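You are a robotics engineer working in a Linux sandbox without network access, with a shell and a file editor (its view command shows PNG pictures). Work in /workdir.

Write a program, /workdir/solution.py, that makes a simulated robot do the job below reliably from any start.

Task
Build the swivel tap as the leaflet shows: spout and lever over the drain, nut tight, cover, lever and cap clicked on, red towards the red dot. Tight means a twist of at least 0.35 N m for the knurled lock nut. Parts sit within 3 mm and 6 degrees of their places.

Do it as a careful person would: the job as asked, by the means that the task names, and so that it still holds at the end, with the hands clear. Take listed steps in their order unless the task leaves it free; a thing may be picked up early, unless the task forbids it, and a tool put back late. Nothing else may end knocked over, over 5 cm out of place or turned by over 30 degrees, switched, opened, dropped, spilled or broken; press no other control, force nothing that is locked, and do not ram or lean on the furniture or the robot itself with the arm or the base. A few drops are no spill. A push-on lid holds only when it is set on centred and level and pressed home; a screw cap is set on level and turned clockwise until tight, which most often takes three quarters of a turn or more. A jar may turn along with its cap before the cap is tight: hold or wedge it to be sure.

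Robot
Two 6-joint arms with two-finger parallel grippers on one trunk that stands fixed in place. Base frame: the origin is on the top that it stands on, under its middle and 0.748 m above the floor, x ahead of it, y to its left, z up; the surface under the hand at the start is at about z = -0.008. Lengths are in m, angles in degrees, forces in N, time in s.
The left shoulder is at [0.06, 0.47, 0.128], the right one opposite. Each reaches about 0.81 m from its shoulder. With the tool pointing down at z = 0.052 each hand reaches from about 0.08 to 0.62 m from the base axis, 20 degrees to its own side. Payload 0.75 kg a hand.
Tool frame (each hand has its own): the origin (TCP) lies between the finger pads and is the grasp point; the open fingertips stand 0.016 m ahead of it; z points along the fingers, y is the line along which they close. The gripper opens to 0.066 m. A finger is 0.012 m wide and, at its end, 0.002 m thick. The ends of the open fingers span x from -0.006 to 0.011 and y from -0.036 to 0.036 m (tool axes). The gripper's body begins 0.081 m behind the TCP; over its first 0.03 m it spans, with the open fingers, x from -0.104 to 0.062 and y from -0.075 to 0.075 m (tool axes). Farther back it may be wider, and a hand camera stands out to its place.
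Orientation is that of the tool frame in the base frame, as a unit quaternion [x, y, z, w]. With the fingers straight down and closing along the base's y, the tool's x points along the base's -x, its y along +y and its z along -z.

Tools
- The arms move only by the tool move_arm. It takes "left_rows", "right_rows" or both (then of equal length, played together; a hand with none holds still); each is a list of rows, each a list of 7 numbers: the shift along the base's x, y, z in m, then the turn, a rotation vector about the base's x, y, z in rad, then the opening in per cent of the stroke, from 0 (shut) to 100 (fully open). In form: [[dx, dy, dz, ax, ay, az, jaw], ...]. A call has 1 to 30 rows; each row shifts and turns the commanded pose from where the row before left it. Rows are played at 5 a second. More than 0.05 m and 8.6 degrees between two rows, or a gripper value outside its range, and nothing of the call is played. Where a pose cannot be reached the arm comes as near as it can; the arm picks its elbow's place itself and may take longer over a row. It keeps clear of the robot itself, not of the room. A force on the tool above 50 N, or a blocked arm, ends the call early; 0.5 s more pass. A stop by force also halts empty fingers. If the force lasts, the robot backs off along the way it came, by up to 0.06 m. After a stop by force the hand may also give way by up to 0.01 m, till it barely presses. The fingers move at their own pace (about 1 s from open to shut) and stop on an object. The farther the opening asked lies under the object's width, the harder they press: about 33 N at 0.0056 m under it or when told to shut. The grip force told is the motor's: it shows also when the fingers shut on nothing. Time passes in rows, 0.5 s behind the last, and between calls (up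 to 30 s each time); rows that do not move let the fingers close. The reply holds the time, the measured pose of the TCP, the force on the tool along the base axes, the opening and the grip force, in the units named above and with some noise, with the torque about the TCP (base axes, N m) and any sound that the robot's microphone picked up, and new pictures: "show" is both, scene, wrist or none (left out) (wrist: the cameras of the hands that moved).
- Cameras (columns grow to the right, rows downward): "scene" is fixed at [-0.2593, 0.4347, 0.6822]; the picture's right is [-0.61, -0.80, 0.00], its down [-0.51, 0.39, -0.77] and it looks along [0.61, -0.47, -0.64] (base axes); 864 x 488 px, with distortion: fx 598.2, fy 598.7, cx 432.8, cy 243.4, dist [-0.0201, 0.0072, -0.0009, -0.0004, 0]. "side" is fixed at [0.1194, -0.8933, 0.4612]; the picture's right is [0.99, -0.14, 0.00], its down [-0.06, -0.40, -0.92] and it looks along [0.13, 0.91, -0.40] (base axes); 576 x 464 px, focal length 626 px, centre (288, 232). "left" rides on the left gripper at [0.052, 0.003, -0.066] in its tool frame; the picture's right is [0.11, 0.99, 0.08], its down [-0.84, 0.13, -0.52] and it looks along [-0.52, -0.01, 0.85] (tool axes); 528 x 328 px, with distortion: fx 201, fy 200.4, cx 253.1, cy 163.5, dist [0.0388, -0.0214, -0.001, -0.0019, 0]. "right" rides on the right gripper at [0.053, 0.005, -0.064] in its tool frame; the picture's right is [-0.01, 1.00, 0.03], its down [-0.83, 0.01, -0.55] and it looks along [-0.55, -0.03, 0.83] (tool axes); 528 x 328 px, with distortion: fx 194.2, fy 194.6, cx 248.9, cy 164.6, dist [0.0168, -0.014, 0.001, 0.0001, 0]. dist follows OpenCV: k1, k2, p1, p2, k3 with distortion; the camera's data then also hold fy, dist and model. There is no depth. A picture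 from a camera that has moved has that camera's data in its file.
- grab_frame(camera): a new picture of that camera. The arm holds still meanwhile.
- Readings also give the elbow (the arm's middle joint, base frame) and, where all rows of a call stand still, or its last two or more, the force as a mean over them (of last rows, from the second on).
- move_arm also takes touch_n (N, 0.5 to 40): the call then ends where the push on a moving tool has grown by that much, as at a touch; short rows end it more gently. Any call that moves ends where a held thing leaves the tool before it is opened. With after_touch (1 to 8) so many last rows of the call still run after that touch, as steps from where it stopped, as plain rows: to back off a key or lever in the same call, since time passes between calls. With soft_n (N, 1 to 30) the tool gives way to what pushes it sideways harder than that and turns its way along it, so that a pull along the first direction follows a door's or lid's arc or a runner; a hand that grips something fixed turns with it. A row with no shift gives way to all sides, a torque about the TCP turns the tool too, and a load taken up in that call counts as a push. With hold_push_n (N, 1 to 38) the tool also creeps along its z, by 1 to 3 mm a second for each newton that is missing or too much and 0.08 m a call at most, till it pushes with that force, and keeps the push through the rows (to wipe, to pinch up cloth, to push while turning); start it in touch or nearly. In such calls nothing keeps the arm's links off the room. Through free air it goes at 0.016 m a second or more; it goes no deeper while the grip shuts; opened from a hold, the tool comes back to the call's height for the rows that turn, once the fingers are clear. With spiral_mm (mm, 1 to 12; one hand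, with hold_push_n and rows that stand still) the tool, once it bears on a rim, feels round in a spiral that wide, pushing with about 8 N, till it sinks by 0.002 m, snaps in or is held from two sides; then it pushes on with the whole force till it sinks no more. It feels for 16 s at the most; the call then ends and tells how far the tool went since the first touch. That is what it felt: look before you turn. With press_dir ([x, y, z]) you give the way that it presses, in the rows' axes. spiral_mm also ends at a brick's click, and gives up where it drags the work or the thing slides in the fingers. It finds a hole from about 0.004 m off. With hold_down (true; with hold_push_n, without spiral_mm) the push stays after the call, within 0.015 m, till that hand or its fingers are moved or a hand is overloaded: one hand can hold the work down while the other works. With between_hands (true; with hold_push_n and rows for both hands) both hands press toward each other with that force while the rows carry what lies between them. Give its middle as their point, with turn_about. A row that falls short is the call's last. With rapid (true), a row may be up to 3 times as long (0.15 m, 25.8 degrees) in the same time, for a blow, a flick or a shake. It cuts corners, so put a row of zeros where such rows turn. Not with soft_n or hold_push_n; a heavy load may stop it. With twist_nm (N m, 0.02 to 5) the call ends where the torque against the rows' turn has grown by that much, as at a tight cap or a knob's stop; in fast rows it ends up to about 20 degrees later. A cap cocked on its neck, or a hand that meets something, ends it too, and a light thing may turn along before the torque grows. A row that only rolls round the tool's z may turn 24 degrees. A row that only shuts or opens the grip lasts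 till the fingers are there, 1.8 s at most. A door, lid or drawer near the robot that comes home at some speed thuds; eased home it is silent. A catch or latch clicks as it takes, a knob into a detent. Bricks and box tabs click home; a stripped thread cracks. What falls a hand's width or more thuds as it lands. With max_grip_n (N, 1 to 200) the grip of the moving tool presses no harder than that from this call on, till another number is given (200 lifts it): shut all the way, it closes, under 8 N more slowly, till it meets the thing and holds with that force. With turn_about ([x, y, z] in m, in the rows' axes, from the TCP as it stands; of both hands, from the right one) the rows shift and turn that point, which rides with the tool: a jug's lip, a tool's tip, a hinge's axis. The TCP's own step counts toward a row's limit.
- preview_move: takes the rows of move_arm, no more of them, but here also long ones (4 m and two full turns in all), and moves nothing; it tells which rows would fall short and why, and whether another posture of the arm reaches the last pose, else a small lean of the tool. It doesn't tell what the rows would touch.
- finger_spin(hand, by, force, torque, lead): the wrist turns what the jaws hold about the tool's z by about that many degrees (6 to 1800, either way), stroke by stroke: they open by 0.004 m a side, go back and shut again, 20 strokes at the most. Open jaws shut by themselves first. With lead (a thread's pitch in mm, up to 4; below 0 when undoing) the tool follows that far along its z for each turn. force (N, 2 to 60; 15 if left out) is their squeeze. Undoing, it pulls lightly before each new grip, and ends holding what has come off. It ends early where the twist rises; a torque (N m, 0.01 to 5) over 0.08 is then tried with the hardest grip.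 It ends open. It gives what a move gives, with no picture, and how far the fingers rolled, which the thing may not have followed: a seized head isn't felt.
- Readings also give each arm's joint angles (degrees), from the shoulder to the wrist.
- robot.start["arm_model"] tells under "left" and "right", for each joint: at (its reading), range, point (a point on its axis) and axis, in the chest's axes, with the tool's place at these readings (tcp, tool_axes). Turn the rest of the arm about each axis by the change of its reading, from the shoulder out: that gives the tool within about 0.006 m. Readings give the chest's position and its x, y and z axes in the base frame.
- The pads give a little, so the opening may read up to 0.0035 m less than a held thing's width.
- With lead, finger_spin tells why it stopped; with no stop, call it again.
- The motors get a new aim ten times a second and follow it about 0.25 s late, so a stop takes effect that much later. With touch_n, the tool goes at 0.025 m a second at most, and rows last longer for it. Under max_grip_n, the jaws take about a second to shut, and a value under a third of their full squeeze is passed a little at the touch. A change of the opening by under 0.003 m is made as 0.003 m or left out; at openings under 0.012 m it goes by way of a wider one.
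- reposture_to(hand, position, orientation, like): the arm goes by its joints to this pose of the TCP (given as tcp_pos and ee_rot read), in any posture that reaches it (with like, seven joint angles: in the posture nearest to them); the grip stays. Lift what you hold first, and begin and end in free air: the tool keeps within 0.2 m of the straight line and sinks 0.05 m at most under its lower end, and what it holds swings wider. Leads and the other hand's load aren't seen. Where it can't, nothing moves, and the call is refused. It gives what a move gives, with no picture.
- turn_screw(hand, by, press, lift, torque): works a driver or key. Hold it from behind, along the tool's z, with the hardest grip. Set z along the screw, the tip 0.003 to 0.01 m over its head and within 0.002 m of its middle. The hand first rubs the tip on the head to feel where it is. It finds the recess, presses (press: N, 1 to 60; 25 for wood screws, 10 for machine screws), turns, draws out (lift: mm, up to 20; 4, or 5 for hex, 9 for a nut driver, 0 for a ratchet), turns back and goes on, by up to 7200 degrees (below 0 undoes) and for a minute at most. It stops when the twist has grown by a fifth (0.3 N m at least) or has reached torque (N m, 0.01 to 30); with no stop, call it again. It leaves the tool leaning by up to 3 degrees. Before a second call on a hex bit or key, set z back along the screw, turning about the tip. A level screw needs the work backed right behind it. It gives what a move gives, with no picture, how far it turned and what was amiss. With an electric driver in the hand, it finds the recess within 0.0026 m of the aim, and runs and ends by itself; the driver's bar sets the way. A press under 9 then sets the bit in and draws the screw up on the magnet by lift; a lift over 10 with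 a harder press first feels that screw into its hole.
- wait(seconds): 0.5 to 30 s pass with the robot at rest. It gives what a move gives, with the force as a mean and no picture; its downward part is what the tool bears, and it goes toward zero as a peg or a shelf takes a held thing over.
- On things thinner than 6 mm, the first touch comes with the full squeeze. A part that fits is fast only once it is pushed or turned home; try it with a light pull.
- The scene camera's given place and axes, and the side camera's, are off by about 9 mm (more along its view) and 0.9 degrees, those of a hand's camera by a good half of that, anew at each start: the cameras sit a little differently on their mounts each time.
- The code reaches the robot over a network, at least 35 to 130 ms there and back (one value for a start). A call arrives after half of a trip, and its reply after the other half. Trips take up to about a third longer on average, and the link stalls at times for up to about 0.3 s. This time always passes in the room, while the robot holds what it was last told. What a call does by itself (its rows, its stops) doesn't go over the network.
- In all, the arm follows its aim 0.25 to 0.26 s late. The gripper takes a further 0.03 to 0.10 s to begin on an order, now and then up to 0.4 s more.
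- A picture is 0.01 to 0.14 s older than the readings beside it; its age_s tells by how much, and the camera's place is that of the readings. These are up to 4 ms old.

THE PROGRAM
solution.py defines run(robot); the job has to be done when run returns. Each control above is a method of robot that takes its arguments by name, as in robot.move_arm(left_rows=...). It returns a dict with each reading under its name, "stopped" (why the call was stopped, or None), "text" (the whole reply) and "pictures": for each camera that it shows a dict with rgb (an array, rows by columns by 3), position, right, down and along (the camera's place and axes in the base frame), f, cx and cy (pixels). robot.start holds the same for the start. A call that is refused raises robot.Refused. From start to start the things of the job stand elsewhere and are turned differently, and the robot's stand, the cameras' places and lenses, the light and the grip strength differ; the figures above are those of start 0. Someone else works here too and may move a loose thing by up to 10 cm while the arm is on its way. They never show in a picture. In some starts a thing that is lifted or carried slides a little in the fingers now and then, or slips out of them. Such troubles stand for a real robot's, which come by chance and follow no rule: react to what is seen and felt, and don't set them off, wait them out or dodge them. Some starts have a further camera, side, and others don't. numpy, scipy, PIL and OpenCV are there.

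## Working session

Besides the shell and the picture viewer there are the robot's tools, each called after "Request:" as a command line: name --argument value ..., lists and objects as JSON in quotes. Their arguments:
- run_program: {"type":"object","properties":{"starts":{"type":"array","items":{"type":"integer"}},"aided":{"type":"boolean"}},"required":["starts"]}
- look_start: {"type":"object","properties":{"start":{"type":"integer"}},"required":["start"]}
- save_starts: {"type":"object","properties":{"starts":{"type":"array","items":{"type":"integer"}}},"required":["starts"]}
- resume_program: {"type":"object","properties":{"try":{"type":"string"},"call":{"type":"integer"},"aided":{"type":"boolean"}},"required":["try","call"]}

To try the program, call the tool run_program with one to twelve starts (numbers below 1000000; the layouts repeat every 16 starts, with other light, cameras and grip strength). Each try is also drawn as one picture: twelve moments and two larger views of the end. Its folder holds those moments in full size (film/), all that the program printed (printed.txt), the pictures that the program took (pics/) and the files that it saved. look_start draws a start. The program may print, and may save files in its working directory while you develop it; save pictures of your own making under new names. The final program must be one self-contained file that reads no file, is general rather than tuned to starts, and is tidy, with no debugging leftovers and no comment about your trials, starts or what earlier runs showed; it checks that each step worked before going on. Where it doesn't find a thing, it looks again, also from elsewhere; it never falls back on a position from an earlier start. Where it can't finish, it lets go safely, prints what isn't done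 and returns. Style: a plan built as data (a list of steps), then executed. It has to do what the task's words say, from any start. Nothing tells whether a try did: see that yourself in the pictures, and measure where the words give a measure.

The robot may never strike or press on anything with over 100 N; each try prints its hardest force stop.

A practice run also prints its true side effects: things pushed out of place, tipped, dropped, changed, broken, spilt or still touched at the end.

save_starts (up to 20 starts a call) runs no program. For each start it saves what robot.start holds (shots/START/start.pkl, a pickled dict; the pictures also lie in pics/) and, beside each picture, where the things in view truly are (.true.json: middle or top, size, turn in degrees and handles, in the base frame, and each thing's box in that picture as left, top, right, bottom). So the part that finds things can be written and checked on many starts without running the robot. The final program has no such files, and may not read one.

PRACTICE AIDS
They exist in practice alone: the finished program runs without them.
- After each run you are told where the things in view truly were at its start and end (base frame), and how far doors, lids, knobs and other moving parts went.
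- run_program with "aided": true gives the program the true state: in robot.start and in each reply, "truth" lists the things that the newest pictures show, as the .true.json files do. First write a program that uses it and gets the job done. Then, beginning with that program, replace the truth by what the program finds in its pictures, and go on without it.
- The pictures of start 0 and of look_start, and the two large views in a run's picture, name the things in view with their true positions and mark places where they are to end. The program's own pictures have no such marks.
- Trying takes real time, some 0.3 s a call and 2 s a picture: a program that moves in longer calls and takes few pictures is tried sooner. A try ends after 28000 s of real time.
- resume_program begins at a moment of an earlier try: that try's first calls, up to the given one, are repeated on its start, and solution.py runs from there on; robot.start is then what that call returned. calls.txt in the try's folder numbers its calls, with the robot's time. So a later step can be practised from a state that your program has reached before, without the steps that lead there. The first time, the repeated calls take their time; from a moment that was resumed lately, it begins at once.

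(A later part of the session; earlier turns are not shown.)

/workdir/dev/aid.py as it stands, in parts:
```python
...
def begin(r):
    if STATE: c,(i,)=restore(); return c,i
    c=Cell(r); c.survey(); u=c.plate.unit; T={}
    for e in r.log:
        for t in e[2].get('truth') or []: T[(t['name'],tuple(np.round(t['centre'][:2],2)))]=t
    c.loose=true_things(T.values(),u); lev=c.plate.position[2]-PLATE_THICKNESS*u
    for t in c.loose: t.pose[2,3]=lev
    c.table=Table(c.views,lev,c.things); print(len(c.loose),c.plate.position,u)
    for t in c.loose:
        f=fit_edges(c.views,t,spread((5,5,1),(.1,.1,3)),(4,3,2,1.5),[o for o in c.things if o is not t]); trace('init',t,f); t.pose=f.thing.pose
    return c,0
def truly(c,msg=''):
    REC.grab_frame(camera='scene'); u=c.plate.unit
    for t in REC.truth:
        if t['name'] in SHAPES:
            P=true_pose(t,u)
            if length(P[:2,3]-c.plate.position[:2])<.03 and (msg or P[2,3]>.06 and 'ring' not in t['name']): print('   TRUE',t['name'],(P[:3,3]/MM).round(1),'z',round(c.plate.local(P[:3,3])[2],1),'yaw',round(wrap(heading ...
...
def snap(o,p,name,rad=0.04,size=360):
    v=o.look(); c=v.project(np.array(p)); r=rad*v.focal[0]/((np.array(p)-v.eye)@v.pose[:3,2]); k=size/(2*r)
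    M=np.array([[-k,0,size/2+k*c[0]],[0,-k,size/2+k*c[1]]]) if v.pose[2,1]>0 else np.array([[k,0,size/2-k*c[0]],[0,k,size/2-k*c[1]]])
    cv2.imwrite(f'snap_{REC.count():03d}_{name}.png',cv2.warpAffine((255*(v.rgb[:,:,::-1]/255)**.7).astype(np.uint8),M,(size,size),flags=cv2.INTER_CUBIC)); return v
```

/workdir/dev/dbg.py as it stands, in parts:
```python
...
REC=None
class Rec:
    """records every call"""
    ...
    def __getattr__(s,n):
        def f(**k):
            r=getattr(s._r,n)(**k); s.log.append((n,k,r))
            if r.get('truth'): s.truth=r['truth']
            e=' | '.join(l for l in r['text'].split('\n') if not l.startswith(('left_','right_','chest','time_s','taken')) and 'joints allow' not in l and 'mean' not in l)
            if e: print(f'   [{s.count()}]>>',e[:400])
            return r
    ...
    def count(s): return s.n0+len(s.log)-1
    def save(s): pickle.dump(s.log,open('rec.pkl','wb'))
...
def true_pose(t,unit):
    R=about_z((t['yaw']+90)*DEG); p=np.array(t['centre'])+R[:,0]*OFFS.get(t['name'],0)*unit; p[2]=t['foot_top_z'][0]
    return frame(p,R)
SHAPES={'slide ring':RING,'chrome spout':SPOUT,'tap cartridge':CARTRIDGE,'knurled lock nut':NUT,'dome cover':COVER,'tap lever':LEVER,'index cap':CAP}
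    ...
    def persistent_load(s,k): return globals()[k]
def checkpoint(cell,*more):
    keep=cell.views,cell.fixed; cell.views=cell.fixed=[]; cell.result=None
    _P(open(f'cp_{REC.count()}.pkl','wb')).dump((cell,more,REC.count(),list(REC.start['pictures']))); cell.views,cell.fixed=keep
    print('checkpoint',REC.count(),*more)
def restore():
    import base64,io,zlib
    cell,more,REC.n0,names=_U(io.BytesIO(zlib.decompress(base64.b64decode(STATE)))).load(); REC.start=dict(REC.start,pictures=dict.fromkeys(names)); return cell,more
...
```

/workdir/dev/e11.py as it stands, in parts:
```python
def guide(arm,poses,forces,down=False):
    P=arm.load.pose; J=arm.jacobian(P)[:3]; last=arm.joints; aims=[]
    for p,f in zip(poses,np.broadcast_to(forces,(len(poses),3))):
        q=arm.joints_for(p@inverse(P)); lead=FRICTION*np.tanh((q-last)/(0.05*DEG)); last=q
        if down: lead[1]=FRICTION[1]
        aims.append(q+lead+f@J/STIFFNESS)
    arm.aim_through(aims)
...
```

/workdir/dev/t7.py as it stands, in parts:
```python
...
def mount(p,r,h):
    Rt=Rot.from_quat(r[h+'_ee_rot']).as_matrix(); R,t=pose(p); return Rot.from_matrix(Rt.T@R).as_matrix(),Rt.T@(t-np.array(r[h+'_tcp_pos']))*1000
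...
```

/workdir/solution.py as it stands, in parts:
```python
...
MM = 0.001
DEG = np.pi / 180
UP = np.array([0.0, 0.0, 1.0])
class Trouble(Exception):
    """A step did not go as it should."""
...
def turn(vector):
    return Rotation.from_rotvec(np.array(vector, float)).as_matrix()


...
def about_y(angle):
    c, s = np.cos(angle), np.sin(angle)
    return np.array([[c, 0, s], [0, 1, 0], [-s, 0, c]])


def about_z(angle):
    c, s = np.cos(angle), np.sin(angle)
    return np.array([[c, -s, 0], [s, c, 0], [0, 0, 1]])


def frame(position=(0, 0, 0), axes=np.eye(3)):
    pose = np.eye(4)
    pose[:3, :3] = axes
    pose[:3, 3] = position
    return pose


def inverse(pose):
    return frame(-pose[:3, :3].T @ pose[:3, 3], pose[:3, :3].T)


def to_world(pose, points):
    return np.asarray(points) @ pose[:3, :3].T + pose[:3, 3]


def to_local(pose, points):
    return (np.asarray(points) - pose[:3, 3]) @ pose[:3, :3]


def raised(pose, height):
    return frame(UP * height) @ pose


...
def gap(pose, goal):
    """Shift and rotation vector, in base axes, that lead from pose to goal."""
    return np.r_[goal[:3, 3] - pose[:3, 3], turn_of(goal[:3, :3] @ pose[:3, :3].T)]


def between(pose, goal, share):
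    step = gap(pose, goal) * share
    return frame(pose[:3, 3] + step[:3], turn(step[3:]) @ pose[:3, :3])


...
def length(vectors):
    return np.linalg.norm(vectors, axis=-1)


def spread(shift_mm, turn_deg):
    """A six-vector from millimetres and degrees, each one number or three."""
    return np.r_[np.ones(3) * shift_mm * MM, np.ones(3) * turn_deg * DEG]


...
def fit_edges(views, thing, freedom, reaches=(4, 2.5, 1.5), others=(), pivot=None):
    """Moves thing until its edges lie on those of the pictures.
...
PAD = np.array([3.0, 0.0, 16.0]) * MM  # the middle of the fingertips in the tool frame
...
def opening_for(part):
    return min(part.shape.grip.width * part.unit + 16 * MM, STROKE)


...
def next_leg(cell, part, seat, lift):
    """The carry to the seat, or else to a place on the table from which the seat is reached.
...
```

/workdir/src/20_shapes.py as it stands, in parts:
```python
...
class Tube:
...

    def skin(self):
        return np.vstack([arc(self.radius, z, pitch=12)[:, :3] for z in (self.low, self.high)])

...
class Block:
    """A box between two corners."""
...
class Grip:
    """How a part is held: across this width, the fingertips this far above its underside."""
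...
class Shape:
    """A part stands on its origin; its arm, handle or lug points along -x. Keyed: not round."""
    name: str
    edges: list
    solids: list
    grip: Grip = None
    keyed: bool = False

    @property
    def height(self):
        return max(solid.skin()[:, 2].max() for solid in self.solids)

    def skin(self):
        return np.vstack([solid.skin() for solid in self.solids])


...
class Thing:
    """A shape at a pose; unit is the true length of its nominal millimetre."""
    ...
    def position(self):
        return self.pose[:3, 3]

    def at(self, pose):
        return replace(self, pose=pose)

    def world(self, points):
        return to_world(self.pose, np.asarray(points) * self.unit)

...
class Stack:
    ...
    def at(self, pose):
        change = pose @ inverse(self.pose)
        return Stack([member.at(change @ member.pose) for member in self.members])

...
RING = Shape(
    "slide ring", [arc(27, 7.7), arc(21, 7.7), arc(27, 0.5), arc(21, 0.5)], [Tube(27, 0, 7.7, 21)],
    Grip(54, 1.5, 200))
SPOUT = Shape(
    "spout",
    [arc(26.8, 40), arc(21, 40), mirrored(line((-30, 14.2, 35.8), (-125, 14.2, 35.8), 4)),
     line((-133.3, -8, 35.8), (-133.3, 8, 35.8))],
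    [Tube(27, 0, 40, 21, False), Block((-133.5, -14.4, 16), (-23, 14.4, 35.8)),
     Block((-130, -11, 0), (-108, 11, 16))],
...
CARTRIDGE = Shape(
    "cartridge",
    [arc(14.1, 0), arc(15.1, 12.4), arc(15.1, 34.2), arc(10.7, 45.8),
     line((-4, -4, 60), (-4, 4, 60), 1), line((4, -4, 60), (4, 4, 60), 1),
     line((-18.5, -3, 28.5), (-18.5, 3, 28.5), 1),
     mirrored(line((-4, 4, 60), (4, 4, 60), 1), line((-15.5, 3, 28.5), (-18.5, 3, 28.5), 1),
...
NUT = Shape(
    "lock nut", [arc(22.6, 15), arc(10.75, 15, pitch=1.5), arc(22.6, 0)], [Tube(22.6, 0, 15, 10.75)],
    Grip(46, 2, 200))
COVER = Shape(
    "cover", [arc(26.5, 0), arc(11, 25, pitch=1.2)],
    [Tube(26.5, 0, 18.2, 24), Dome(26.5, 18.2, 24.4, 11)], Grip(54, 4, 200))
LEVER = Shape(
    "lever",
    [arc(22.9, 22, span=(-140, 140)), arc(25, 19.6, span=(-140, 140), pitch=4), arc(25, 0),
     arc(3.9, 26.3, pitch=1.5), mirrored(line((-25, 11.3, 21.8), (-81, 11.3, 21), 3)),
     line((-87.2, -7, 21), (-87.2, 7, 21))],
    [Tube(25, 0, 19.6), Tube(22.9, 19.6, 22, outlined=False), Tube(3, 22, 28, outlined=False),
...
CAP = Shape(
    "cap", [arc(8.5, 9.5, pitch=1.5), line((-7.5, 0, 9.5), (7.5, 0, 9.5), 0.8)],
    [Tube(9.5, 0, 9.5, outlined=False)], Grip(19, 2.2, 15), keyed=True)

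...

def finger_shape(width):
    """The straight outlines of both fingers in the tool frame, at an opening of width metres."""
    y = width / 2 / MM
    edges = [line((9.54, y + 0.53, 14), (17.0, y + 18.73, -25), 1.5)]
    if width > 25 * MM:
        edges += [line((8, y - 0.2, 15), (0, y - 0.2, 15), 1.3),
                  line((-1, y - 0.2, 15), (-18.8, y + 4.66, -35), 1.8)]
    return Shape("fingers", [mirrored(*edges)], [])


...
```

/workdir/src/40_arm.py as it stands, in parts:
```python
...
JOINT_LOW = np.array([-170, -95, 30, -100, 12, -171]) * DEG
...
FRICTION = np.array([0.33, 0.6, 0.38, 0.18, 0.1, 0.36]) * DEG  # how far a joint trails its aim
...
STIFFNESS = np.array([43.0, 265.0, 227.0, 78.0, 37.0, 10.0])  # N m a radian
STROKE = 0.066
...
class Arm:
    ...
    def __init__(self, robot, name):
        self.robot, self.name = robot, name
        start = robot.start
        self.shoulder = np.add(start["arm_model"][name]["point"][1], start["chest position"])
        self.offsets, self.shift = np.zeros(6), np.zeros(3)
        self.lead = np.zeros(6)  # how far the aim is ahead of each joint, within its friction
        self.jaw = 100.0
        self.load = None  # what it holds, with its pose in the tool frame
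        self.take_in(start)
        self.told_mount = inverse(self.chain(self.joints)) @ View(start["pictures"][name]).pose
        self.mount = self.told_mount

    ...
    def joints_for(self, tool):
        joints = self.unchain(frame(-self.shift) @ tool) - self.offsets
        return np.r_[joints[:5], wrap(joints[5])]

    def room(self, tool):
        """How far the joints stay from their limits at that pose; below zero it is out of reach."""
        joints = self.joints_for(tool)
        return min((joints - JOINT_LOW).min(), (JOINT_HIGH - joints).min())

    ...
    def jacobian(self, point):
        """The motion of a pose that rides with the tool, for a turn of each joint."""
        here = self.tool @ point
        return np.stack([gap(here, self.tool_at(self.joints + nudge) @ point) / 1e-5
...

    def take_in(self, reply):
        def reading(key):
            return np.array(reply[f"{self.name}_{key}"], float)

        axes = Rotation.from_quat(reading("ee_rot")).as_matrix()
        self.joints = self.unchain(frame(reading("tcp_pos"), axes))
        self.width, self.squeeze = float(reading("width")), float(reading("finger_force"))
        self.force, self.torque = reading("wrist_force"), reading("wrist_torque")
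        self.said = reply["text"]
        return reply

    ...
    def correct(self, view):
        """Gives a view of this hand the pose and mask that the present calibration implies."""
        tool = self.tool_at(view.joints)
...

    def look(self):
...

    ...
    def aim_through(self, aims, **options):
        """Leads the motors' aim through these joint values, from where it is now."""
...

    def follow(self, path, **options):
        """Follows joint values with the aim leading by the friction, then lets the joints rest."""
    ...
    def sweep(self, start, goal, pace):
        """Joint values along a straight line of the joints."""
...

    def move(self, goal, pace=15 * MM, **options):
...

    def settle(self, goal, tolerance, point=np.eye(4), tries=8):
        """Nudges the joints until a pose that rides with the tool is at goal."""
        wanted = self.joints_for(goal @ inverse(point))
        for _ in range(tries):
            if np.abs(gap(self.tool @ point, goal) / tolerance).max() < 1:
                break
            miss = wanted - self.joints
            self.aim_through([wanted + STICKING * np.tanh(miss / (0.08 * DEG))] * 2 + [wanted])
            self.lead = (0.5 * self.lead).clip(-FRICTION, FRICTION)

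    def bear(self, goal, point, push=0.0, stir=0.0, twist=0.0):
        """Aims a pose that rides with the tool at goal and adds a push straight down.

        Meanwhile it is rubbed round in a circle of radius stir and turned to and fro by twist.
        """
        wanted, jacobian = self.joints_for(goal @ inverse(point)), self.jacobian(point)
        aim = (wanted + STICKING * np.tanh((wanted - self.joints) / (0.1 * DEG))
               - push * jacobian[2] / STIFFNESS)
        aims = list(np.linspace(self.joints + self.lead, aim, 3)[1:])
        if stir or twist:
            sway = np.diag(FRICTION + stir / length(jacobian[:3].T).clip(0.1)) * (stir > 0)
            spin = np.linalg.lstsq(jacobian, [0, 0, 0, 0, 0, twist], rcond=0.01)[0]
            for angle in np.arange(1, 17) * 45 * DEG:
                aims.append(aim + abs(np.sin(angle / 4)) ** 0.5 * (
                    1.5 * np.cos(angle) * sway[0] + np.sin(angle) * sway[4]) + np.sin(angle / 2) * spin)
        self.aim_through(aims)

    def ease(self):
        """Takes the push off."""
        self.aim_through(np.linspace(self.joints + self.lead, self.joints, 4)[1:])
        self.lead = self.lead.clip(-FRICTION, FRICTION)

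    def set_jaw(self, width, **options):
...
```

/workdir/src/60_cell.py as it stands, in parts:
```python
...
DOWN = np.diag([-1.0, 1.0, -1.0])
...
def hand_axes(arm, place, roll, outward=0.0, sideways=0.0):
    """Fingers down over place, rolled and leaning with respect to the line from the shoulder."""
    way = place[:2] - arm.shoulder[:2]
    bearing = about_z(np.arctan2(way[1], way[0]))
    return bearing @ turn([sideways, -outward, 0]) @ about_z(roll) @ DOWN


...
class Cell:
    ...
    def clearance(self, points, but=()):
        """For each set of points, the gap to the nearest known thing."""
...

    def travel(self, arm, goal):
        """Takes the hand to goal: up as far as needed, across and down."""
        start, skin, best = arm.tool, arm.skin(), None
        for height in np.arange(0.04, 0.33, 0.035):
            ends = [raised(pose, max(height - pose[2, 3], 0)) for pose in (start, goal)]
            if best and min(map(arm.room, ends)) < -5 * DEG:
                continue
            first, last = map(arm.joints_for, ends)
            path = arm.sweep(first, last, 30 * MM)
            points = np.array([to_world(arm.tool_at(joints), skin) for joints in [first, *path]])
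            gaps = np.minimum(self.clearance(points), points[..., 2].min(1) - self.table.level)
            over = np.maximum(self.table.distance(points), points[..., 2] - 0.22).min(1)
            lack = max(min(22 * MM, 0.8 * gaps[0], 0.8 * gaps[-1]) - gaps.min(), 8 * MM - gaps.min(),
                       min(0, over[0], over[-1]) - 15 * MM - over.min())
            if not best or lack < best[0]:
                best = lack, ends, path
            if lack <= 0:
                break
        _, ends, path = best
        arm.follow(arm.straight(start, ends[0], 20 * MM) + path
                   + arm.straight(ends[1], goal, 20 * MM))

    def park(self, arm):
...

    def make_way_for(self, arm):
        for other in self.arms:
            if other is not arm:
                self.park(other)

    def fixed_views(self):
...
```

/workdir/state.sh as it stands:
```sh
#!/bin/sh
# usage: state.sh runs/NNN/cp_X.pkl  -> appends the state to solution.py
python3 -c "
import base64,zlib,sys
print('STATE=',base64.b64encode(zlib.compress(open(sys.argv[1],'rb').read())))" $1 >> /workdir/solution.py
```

```bash
cd /workdir && python3 - <<'E'
p='src/20_shapes.py'; s=open(p).read()
s=s.replace('''def finger_shape(width):''','''def finger_blocks(width):
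    """Both fingers as solids in the tool frame."""
    y = width / 2 / MM
    spans = [(z, sorted([side * y, side * (y + 9.5 - 0.467 * z)]))
             for z in (6, -6, -20, -36, -54) for side in (-1, 1)]
    return Shape("fingers", [], [Block((0.356 * z - 7, low, z), (12.4 - 0.19 * z, high, 0.87 * z + 11))
                                 for z, (low, high) in spans])


def finger_shape(width):''')
s=s.replace("Grip(19, 2.2, 15)","Grip(19, 2, 200)")
open(p,'w').write(s)

p='src/40_arm.py'; s=open(p).read()
a=s.index('    def bear'); b=s.index('    def ease')
s=s[:a]+'''    def guide(self, poses, point, forces):
        """Leads a pose that rides with the tool through poses while it presses with forces."""
        path = np.array([self.joints_for(pose @ inverse(point)) for pose in poses])
        course = np.diff(path, axis=0, prepend=[self.joints])
        strain = forces @ self.jacobian(point)[:3] / STIFFNESS
        self.aim_through(list(path + FRICTION * np.tanh(course / (0.05 * DEG)) + strain))

'''+s[b:]
s=s.replace('''    @property
    def tool(self):''','''    def bearing(self, place):
        """Level axes whose x points from the shoulder toward place."""
        return about_z(np.arctan2(place[1] - self.shoulder[1], place[0] - self.shoulder[0]))

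    def within_reach(self, tool):
        """That pose, with the fingers leaning outward as far as it takes to reach it."""
        lean_out = turn(-DEG * self.bearing(tool[:3, 3])[:, 1])
        for _ in range(25):
            if self.joints_for(tool)[2] < JOINT_LOW[2]:
                tool = frame(tool[:3, 3], lean_out @ tool[:3, :3])
        return tool

    @property
    def tool(self):''')
s=s.replace('''    def skin(self):''','''    @property
    def fingers(self):
        return Thing(finger_blocks(self.width), self.tool, MM)

    def skin(self):''')
s=s.replace('''        self.said = reply["text"]
''','''        self.snapped |= "snap" in reply["text"].partition("heard:")[2].partition("\\n")[0]
''')
s=s.replace('''        self.take_in(start)
''','''        self.snapped = False
        self.take_in(start)
''')
s=s.replace('''    def settle(self''','''    def rise(self, height):
        self.move(self.within_reach(raised(self.tool, height)), 10 * MM)

    def settle(self''')
s=s.replace('''        self.aim_through(np.linspace(self.joints + self.lead, self.joints, 4)[1:])
        self.lead = self.lead.clip(-FRICTION, FRICTION)''','''        self.aim_through(np.linspace(self.joints + self.lead, self.joints, 5)[1:])
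        self.lead = self.lead.clip(-FRICTION, FRICTION)''')
open(p,'w').write(s)

p='src/60_cell.py'; s=open(p).read()
s=s.replace('''    way = place[:2] - arm.shoulder[:2]
    bearing = about_z(np.arctan2(way[1], way[0]))
    return bearing @ turn''','''    return arm.bearing(place) @ turn''')
s=s.replace('''    def make_way_for(self, arm):
        for other in self.arms:
            if other is not arm:
                self.park(other)
''','''    def other(self, arm):
        return self.arms[arm is self.arms[0]]

    def nearer_arm(self, place):
        return min(self.arms, key=lambda arm: length(arm.shoulder - place))

    def on_axis(self, height):
        """The pose on the tap's axis that many nominal millimetres over the plate."""
        return raised(self.plate.pose, height * self.plate.unit)

    @property
    def top(self):
        """The height of the tap as built so far."""
        return max(thing.world(UP * thing.shape.height)[2] for thing in [self.plate, *self.built])
''')
s=s.replace("for height in np.arange(0.04, 0.33, 0.035):\n            ends = [raised(pose, max(height - pose[2, 3], 0)) for pose in (start, goal)]",
"for height in np.arange(0.09, 0.33, 0.035):\n            ends = [arm.within_reach(raised(pose, max(height - pose[2, 3], 0)))\n                    for pose in (start, goal)]")
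open(p,'w').write(s)
E
cat > src/80_handling.py <<'E'
# ---------------------------------------------------------------- picking and placing

WIDE = (8, 6, 4, 2.5, 1.5)
STANDING = spread((3, 3, 1), (0.05, 0.05, 4))  # the freedom of a part at rest
HELD = spread((2, 0.5, 1.5), 0.1)  # the freedom of a part that sits firm between the fingers
SLIPPED = spread((4, 0.7, 4), (2, 8, 3))


def measure(cell, view, part):
    """Refines where a resting part is; its height is known better than the picture tells it."""
    others = [thing for thing in cell.things if thing is not part]
    fit = fit_edges([view], part, STANDING, WIDE, others, frame(part.position))
    trace("measure", part, fit)
    if fit.share < 0.42:
        cell.loose.remove(part)
        cell.last_seen = part.position
        raise Trouble(f"the {part.shape.name} is not where it was seen")
    middle = UP * 0.8 * part.shape.height
    sight = fit.thing.world(middle) - view.eye
    part.pose = frame(sight * (part.position - fit.thing.position)[2] / sight[2]) @ fit.thing.pose


def check_load(cell, arm, views):
    """Refines how the held part sits, allowing for a slip where the pictures call for one."""
    if arm.width < 0.6 * arm.load.shape.grip.width * arm.load.unit:
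        raise Trouble(f"the {arm.load.shape.name} is not between the fingers")
    held, others = arm.held, [*cell.things, arm.fingers]
    pivot = arm.tool @ frame(PAD * [1, 1, 0.8])
    fit = fit_edges(views, held, HELD, WIDE, others, pivot)
    if held.shape.keyed:
        fit = fit_edges(views, fit.thing, spread(0.3, (0, 0, 5)), (3, 2, 1.5), others)
    if fit.share < 0.7:
        slips = [pivot @ frame((0, 0, slide), about_y(swing * DEG)) @ inverse(pivot) @ held.pose
                 for slide in (0, 5 * MM) for swing in (0, -10, 10, -22, 22)]
        slipped = max((fit_edges(views, held.at(pose), SLIPPED, WIDE, others, pivot)
                       for pose in slips), key=lambda fit: fit.share)
        trace("  firm", held, fit)
        fit = slipped if slipped.share > fit.share + 0.08 else fit
    trace("load", held, fit, arm)
    if fit.share < 0.35:
        raise Trouble(f"the {arm.load.shape.name} does not sit well between the fingers")
    arm.load.pose = inverse(arm.tool) @ fit.thing.pose


def pick(cell, part, leg):
    arm = leg.arm
    top = part.world(part.shape.skin())[:, 2].max()
    above = top - to_world(part.pose @ leg.hold, PAD)[2] + 6 * MM
    cell.park(cell.other(arm))
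    cell.travel(arm, raised(part.pose @ leg.hold, above + 24 * MM))
    measure(cell, arm.look(), part)
    arm.jaw = 100 * opening_for(part) / STROKE
    arm.move(raised(part.pose @ leg.hold, above))
    measure(cell, arm.look(), part)
    goal = part.pose @ leg.hold
    arm.settle(raised(goal, above), spread((1.5, 1.5, 3), 1.5))
    arm.move(raised(goal, 1 * MM), 6 * MM)
    if gap(goal, arm.tool)[2] > 5 * MM:
        raise Trouble(f"the fingers do not get down beside the {part.shape.name}")
    arm.settle(goal, spread((1, 1, 0.7), 1))
    arm.set_jaw(0)
    trace("closed", gap(goal, arm.tool), arm)
    arm.load = part.at(inverse(arm.tool) @ part.pose)
    arm.load.pose[1, 3] += to_local(leg.hold, [0, 0, 0])[1] - arm.load.position[1]
    cell.loose.remove(part)
    arm.rise(25 * MM)
    check_load(cell, arm, [arm.look()])


def let_go(arm, rise):
    """Opens the fingers and draws them up. Gives the part as it was left."""
    part, arm.load = arm.held, None
    arm.set_jaw(opening_for(part))
    arm.rise(rise)
    arm.jaw = 100.0
    return part


def put_down(cell, arm, goal):
    cell.travel(arm, raised(goal, 25 * MM) @ inverse(arm.load.pose))
    check_load(cell, arm, [arm.look()])
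    arm.move(raised(goal, 5 * MM) @ inverse(arm.load.pose), 6 * MM)
    arm.guide([raised(goal, height * MM) for height in (3, 1, 0, -1)], arm.load.pose, -UP)
    arm.ease()
    cell.loose.append(let_go(arm, 50 * MM).at(goal))


# ---------------------------------------------------------------- fitting parts to the tap

TILT = 8 * DEG
HOVER = 12 * MM
PUSH_LIMIT = 37.0
# how much of the tilt is used, and how far outward and sideways of the axis the part is aimed
APPROACHES = [(1, 0, 0), (0, 0, 0), (1, 0, 1), (1, 0, -1), (0, 1, 0), (0, -1, 0), (1, 0, 0),
              (1, 0, 2), (1, 0, -2)]


@dataclass
class Fitting:
    """Where a part goes, in nominal millimetres over the plate.

    Its mouth, that far over its underside, has to pass a rim of that radius, which is negative
    where the part goes inside it. With push newtons on it, it is home, unless it has to snap.
    """
    shape: Shape
    seat: float
    rim: float
    radius: float
    mouth: float = 0.0
    push: float = 5.0
    snaps: bool = False


def sight_tap(cell, view):
    """Corrects where an arm is thought to be by where its camera sees the plate."""
    hands = [thing for arm in cell.arms if arm.load for thing in (arm.held, arm.fingers)]
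    fit = fit_edges([view], cell.plate, spread(1.5, 0), WIDE[1:], cell.built + cell.loose + hands)
    trace("tap", view.arm.name, cell.plate, fit)
    if fit.share > 0.55 and fit.matched > 30:
        view.arm.shift = view.arm.shift + cell.plate.position - fit.thing.position
        view.arm.correct(view)
    return view


def watch_from_aside(cell, arm, target):
    """Brings the idle hand's camera to where it sees the work of arm from the side."""
    watcher, busy, posts = cell.other(arm), to_world(arm.tool, arm.skin()), []
    for swing, outward, distance in itertools.product(
            range(-40, 41, 20), (48, 38, 28), (0.18, 0.21, 0.25, 0.30)):
        facing = watcher.bearing(target) @ about_z(swing * DEG)
        axes = facing @ about_y(-outward * DEG) @ DOWN
        eye = target - facing @ about_y(25 * DEG)[:, 0] * distance
        goal = frame(eye - axes @ watcher.mount[:3, 3], axes)
        points = to_world(goal, watcher.skin())
        if (watcher.room(goal) > 0 and cell.clearance(points) > 30 * MM
                and cell.table.distance(points).min() > 0
                and length(points[:, None] - busy).min() > 45 * MM):
            behind_finger = (facing[:, 0] @ arm.tool[:3, 1]) ** 4
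            posts.append((distance + 0.05 * behind_finger + abs(swing) * 3e-4 - outward * 1e-4, goal))
    trace("posts", len(posts), min([p[0] for p in posts], default=0))
    if posts:
        cell.travel(watcher, min(posts, key=lambda post: post[0])[1])


def inspect(cell, arm):
    check_load(cell, arm, [sight_tap(cell, each.look()) for each in cell.arms])


def thread_on(arm, fitting, seat, approach):
    """Puts the held part over its rim: low edge first, drawn against the wall, then levelled."""
    unit, radius = arm.load.unit, abs(fitting.radius) * arm.load.unit
    mouth = arm.load.pose @ frame(UP * fitting.mouth * unit)
    outward, sideways, _ = arm.bearing(seat[:3, 3]).T
    rim = (seat[:3, 3] + UP * (fitting.rim - fitting.seat) * unit
           + (approach[1] * outward + approach[2] * sideways) * MM)
    tilt = TILT * approach[0]
    dip = radius * tilt
    toward_wall = outward * np.sign(fitting.radius) * approach[0]
    drawing = toward_wall * (3.5 if fitting.radius > 0 else 1.5)

    def pose(tilted, away, height):
        place = rim - away * toward_wall * min(2.5 * MM, 0.25 * radius) + UP * height
        return frame(place, turn(-sideways * tilt * tilted) @ seat[:3, :3])

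    start, shares = pose(1, 1, dip + 2.5 * MM), np.linspace(0, 1, 8)[1:]
    arm.move(start @ inverse(mouth), 5 * MM)
    arm.settle(start, spread((*[0.4 + 35 * radius] * 2, 1.5), 1), mouth)
    trace("over", gap(frame(rim, seat[:3, :3]), arm.tool @ mouth), arm)
    arm.guide([between(start, pose(1, 1, -1 * MM), share) for share in shares], mouth, -0.5 * UP)
    trace("touch", gap(frame(rim, seat[:3, :3]), arm.tool @ mouth), arm)
    arm.guide([pose(1, 1 - 1.5 * share, -1.5 * MM) for share in shares], mouth,
              np.outer(shares, drawing) - UP)
    trace("slid", gap(frame(rim, seat[:3, :3]), arm.tool @ mouth), arm)
    arm.guide([pose(1 - share, -0.5, -1.5 * MM - dip * share) for share in shares], mouth,
              drawing - 2 * UP)
    trace("level", gap(frame(rim, seat[:3, :3]), arm.tool @ mouth), arm)
    arm.guide([pose(0, 0, -1.5 * MM - dip - 2 * MM * share) for share in shares[::2]], mouth, -2 * UP)
    trace("in", gap(frame(rim, seat[:3, :3]), arm.tool @ mouth), arm)
    return (arm.tool @ mouth)[2, 3] < rim[2] - 2.2 * MM


def work_down(arm, fitting, seat):
    """Leads the held part down its guide, wiggling and pushing harder where it catches."""
    def height():
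        return gap(seat, arm.held.pose)[2]

    push, stalls, step = 1.5, 0, 5 * MM
    for _ in range(45):
        before = height()
        near = before < 2 * MM
        aim = max(before - step, min(before, 0) - 1 * MM)
        if stalls and (stalls == 1 or not near):
            swings = np.sin(np.arange(1, 17) * np.pi / 4)
            ways = [about_z(stalls + row // 8 * np.pi / 2)[0] for row in range(16)]
            twists = min(3 * stalls, 13) * DEG * np.sin(np.arange(1, 17) * np.pi / 8)
            poses = [raised(seat, before - (1 + row / 8) * MM) @ frame(axes=about_z(twist))
                     for row, twist in enumerate(twists)]
            arm.guide(poses, arm.load.pose, min(1 + 0.3 * push, 4) * swings[:, None] * ways - push * UP)
        else:
            arm.guide([raised(seat, level) for level in np.linspace(before, aim, 4)[1:]],
                      arm.load.pose, -push * UP)
        trace("down", float(push), stalls, gap(seat, arm.held.pose), arm)
        stalls = stalls + 1 if before - height() < 1.2 * MM else 0
        limit = max(fitting.push, 12) if height() > 3 * MM else (
            PUSH_LIMIT if fitting.snaps else fitting.push)
        if arm.snapped or height() < -4 * MM or push >= limit and stalls > (0 if near else 7):
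            break
        push = np.clip(push + (3 if stalls else 0.5 * (height() - aim) / MM), 1, limit)
    arm.ease()


def is_home(arm, fitting, seat):
    miss = gap(seat, arm.held.pose)
    return arm.snapped or miss[2] < (3 if fitting.snaps else 2) * MM


def draw_off(arm, seat, height):
    """Pulls the held part back up its guide to that height over the seat."""
    for pull in range(0, 21, 4):
        now = gap(seat, arm.held.pose)[2]
        if now < height - 2 * MM:
            levels = np.linspace(now, height, int((height - now) / (4 * MM)) + 4)[1:]
            arm.guide([raised(seat, level) for level in levels], arm.load.pose, pull * UP)
    arm.ease()


def fetch(cell, shape, seat):
    """Picks the part up in a hold that suits its seat, setting it down on the way if need be."""
    for _ in range(4):
        part = locate(cell, shape)
        leg, direct = next_leg(cell, part, seat, cell.top + HOVER - seat[2, 3])
        trace("==", part, leg.arm.name, leg.cost, direct, float(np.arcsin(leg.hold[2, 0]) / DEG))
        pick(cell, part, leg)
        if direct:
            return leg.arm, leg.goal
        put_down(cell, leg.arm, leg.goal)
    raise Trouble(f"the {shape.name} does not come to lie well for the tap")


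def put_on(cell, fitting):
    seat = cell.on_axis(fitting.seat)
    if fitting.shape is CAP and cell.red_side < 0:
        seat = seat @ frame(axes=about_z(np.pi))
    arm, seat = fetch(cell, fitting.shape, seat)
    hover = raised(seat, cell.top + HOVER - seat[2, 3])
    cell.travel(arm, arm.within_reach(hover @ inverse(arm.load.pose)))
    watch_from_aside(cell, arm, cell.on_axis(fitting.rim)[:3, 3])
    arm.snapped = False
    for approach in APPROACHES:
        inspect(cell, arm)
        trace("checkpoint", cell, fitting.seat, seat)
        entered = thread_on(arm, fitting, seat, approach)
        for _ in range(2 * entered):
            work_down(arm, fitting, seat)
            inspect(cell, arm)
            trace("home?", gap(seat, arm.held.pose), arm.snapped)
            if is_home(arm, fitting, seat):
                cell.built.append(arm.held.at(seat))
                let_go(arm, cell.top + HOVER - to_world(arm.tool, PAD)[2])
                return
        draw_off(arm, seat, (fitting.rim - fitting.mouth - fitting.seat + 8) * cell.plate.unit)
    raise Trouble(f"the {fitting.shape.name} does not go onto its seat")


# ---------------------------------------------------------------- the lock nut

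TIGHT = 0.55  # N m over the running twist; well over what is asked, as the reading is rough
PITCH = 1.5


def over_axis(cell, arm, tips, roll):
    """The upright tool on the tap's axis, its fingertips at that height, its wrist at that roll."""
    tool = frame(cell.on_axis(tips)[:3, 3] + UP * PAD[2], DOWN)
    tool = arm.within_reach(tool)
    return tool @ frame(axes=about_z(roll - arm.joints_for(tool)[5]))


def tighten(cell, fitting):
    nut, arm = cell.built[-1], cell.nearer_arm(cell.plate.position)
    cell.park(cell.other(arm))
    first = JOINT_LOW[5] + 6 * DEG
    cell.travel(arm, over_axis(cell, arm, fitting.rim + 25, first))
    running, turned, slipped = [], 0.0, 0.0
    for _ in range(6):
        tips = max(fitting.seat + 1.5 - PITCH * turned / (2 * np.pi), fitting.seat - 3)
        grip = over_axis(cell, arm, tips, first)
        arm.follow(arm.sweep(arm.joints, np.r_[arm.joints[:5], first], 30 * MM))
        arm.move(grip, 6 * MM)
        arm.settle(grip, spread(0.9, 0.7))
        arm.set_jaw(0)
        trace("shut", gap(grip, arm.tool), arm)
        if abs(arm.width - 0.96 * nut.shape.grip.width * nut.unit) > 3.5 * MM:
            raise Trouble("the fingers do not close on the lock nut")
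        roll = twist = 0.0
        while roll < -2 * first - 30 * DEG and twist < TIGHT and slipped < 90 * DEG:
            stride = (30 if twist < 0.15 else 7) * DEG
            rolls = np.minimum(roll + np.arange(1, 6) * 7.5 * DEG, roll + stride)
            arm.guide([grip @ frame(axes=about_z(angle)) for angle in rolls], np.eye(4), -3 * UP)
            roll, turned = roll + stride, turned + stride
            running += [arm.torque[2]] * (len(running) < 10)
            twist = arm.torque[2] - min(np.median(running), 0.2)
            slipped += stride * (twist > 0.4)
            trace("turn", round(turned / DEG), float(twist), gap(grip, arm.tool)[:3].round(4), arm)
        arm.ease()
        arm.set_jaw(opening_for(nut))
        if twist >= TIGHT or slipped >= 90 * DEG:
            nut.pose = cell.on_axis(96.2)
            arm.rise(cell.top + HOVER - to_world(arm.tool, PAD)[2])
            arm.jaw = 100.0
            return
    raise Trouble("the lock nut does not get tight")


E
cat > src/90_plan.py <<'E'
# ---------------------------------------------------------------- the plan

LOWER_RING = Fitting(RING, seat=36, rim=102.5, radius=20)
SWIVEL = Fitting(SPOUT, seat=44, rim=102.5, radius=20)
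UPPER_RING = Fitting(RING, seat=84, rim=102.5, radius=20)
VALVE = Fitting(CARTRIDGE, seat=74, rim=102.5, radius=-15, push=17)
LOCK = Fitting(NUT, seat=100.5, rim=119.6, radius=10.7, mouth=12.2, push=3)
DOME = Fitting(COVER, seat=92, rim=111.3, radius=23, snaps=True)
HANDLE = Fitting(LEVER, seat=119.8, rim=134, radius=4.5, snaps=True)
INDEX = Fitting(CAP, seat=141.8, rim=147, radius=4, snaps=True)

PLAN = [
    ("slide the first ring onto the body", put_on, LOWER_RING),
    ("slide the spout on, over the drain", put_on, SWIVEL),
    ("slide the second ring on", put_on, UPPER_RING),
    ("set the cartridge in, its lug in the notch", put_on, VALVE),
    ("set the lock nut on its thread", put_on, LOCK),
    ("tighten the lock nut", tighten, LOCK),
    ("put the cover on", put_on, DOME),
    ("put the lever on, over the drain", put_on, HANDLE),
    ("put the cap on, red towards the red dot", put_on, INDEX),
]


def recover(cell):
    for arm in cell.arms:
        arm.ease()
        if arm.load and arm.width > 5 * MM:
            raise KeyError("holding")
        arm.load = None
        arm.set_jaw(STROKE)
        arm.rise(max(0.19 - arm.tool[2, 3], 0))


E
cat > dev/aid2.py <<'E'
import traceback
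_trace=trace
def trace(*a):
    if a[0]=='checkpoint':
        if I[1]: checkpoint(a[1],I[0],a[3].round(5).tolist(),quiet=True); I[1]=0
    else: _trace(*a)
I=[0,0]
def locate(cell,shape):
    L=[t for t in cell.loose if t.shape is shape]
    if L: return L[0]
    for a in cell.arms: cell.park(a)
    T=[]
    for n in ['scene','left','right']+['side']*('side' in REC.start['pictures']): REC.grab_frame(camera=n); T+=REC.truth
    for t in T:
        if SHAPES.get(t['name']) is shape:
            P=true_pose(t,cell.plate.unit)
            if all(length(P[:3,3]-b.position)>.007 for b in cell.built):
                print('FOUND',t)
                if t['tilt']>5 or P[2,3]>cell.table.level+.006: raise KeyError('tipped')
                P[2,3]=cell.table.level; cell.loose.append(Thing(shape,P,cell.plate.unit)); return cell.loose[-1]
    raise KeyError('not found')
measure=_measure
def run(robot):
    r=Rec(robot); t0=time.time()
    try:
        c,i0=begin(r)
        for i,(name,do,f) in list(enumerate(PLAN))[i0:LAST]:
            checkpoint(c,i); I[:]=i,1
            for k in range(4):
                try: do(c,f); print('DONE',name,r.count(),round(time.time()-t0)); break
                except Trouble as e: print('TROUBLE',name,e); recover(c)
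            else: break
        for a in c.arms: c.park(a)
    except KeyError as e: print('GAVE UP',e)
    except Exception: print(traceback.format_exc())
    finally: r.save()
    print('.'*3000); truly(c)
LAST=99
E
python3 - <<'E'
p='/workdir/dev/dbg.py'; s=open(p).read()
s=s.replace("def checkpoint(cell,*more):","def checkpoint(cell,*more,quiet=False):").replace("print('checkpoint',REC.count(),*more)","print('checkpoint',REC.count(),more[0])")
s=s.replace("r=getattr(s._r,n)(**k); s.log","assert len(s.log)<1400,'too many calls'\n            r=getattr(s._r,n)(**k); s.log")
open(p,'w').write(s)
p='/workdir/dev/aid.py'; s=open(p).read()
s=s.replace("spread((5,5,1),(.1,.1,3))","spread((5,5,0),(0,0,3))")
open(p,'w').write(s)
E
./build.sh dev/dbg.py dev/aid.py dev/aid2.py; cat >> solution.py <<'E'
def run(robot,_run=run):
    global begin
    def b(r):
        c,(i,)=restore()
        for a in c.arms: a.snapped=False
        for t in c.loose: t.pose[2,3]=c.table.level
        return c,8
    begin=b; _run(robot)
E
./state.sh runs/026_start10/cp_471.pkl
```

```text
(no output)
```

Request:
resume_program --try "026_start10" --call 471 --aided true

```text
start 10: the program ran to its end; ended at 947 s after 25 calls; force stops 0; side effects: mx index is still touched; picture: runs/029_start10/film.png
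truly, at the start (base frame, m): slide ring middle [0.186, 0.22, -0.005], turned 97.0 degrees; chrome spout middle [0.416, 0.19, 0.01], turned -88.0 degrees; slide ring middle [0.348, 0.388, -0.005], turned -43.0 degrees; tap cartridge middle [0.106, -0.229, 0.02], turned 123.0 degrees; knurled lock nut middle [0.298, -0.164, -0.001], turned 41.0 degrees; dome cover middle [0.289, -0.239, 0.003], turned 167.0 degrees; tap lever middle [0.388, -0.297, 0.005], turned 77.0 degrees; index cap middle [0.2, -0.189, -0.004], turned -71.0 degrees; leaflet middle [0.594, -0.092, 0.126], turned -100.0 degrees
truly, at the end (base frame, m): slide ring middle [0.33, 0.033, 0.037], turned -113.0 degrees; chrome spout middle [0.28, 0.04, 0.059], turned -98.0 degrees; slide ring middle [0.329, 0.034, 0.083], turned 50.0 degrees; tap cartridge middle [0.328, 0.034, 0.097], turned -102.0 degrees; knurled lock nut middle [0.33, 0.034, 0.097], turned -34.0 degrees; dome cover middle [0.33, 0.034, 0.098], turned -70.0 degrees; tap lever middle [0.3, 0.038, 0.126], turned -99.0 degrees; index cap middle [0.331, 0.031, 0.153], turned -101.0 degrees; leaflet middle [0.594, -0.092, 0.126], turned -100.0 degrees; plumbing toolbox lid middle [0.668, 0.424, 0.151], turned to -0.0 degrees (shut 0.0, open 105.0)
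truly, parts that move: plumbing toolbox lid turns from 0 (shut) to 105 (open) degrees: -0 at the start, -0 to -0 on the way, -0 at the end
........................................................................................................................................................................................................................................................................................................................................................................................................................................................................................................................................................................................................................................................................................................................................................................................................................................................................................................................................................................................................................................................................................................................................................................................................................................................................................................................................................................................................................................................................................................................................................................................................................................................................................................................................................................................................................................................................................................................................................................................................................................................................................................................................................................................................................................................................................
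   TRUE tap cartridge [329.6  33.7  69. ] z 73.6 yaw -3 tilt 0
   TRUE knurled lock nut [330.  34.  90.] z 96.1 yaw 65 tilt 0
   TRUE dome cover [330.  34.  86.] z 91.8 yaw 29 tilt 0
   TRUE tap lever [329.2  33.4 113. ] z 120.7 yaw 0 tilt 0
   TRUE index cap [331.  31. 148.] z 158.2 yaw -2 tilt 0
```

```bash
cd /workdir; head -70 runs/029_start10/printed.txt | cut -c1-170
```

```text
checkpoint 471 8
[471] == cap right 2.43 True 10
[475] measure cap [0.4 0.4 2.3 | -0.0 -0.0 0.2] 0.79/53 lean 0.0 true-est [-1. -2. -1.] yaw -1 tilt 0
[477] measure cap [0.4 0.7 2.5 | -0.0 -0.0 -1.3] 0.74/53 lean 0.0 true-est [-2. -2. -1.] yaw -0 tilt 0
[483] closed [-1.1 -0.4 -0.2 | -0.3 0.2 0.1] r w16.6 g31 F[-1.  1.  0.]
[485] load cap [0.2 1.1 3.4 | -0.0 -0.0 1.8] 0.73/33 lean 0.3 true-est [ -1.  -3. -30.] yaw -2 tilt 0 r w16.6 g31 F[ 0. -1.  0.]
[487] posts 31 0.218
[490] tap left plate [0.2 0.5 0.7 | -0.0 0.0 0.0] 0.90/189 lean 0.0 
[491] tap right plate [-0.2 -0.4 -1.0 | -0.0 -0.0 0.0] 0.82/107 lean 0.0 
[491]   firm cap [-0.6 -0.3 -1.1 | -0.0 -0.0 -0.4] 0.57/87 lean 0.1 true-est [ 1. -5. -3.] yaw -2 tilt 0
[491] load cap [0.8 2.0 -0.8 | 16.2 -1.6 -0.5] 0.81/83 lean 16.4 true-est [ 0. -7. -4.] yaw -2 tilt 0 r w16.6 g31 F[-4. -7. -3.]
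checkpoint 491 8
TROUBLE put the cap on, red towards the red dot the right arm cannot reach [0.325 0.029 0.157]
GAVE UP 'holding'
..........................................................................................................................................................................
   TRUE tap cartridge [329.6  33.7  69. ] z 73.6 yaw -3 tilt 0
   TRUE knurled lock nut [330.  34.  90.] z 96.1 yaw 65 tilt 0
   TRUE dome cover [330.  34.  86.] z 91.8 yaw 29 tilt 0
   TRUE tap lever [329.2  33.4 113. ] z 120.7 yaw 0 tilt 0
   TRUE index cap [331.  31. 148.] z 158.2 yaw -2 tilt 0
```

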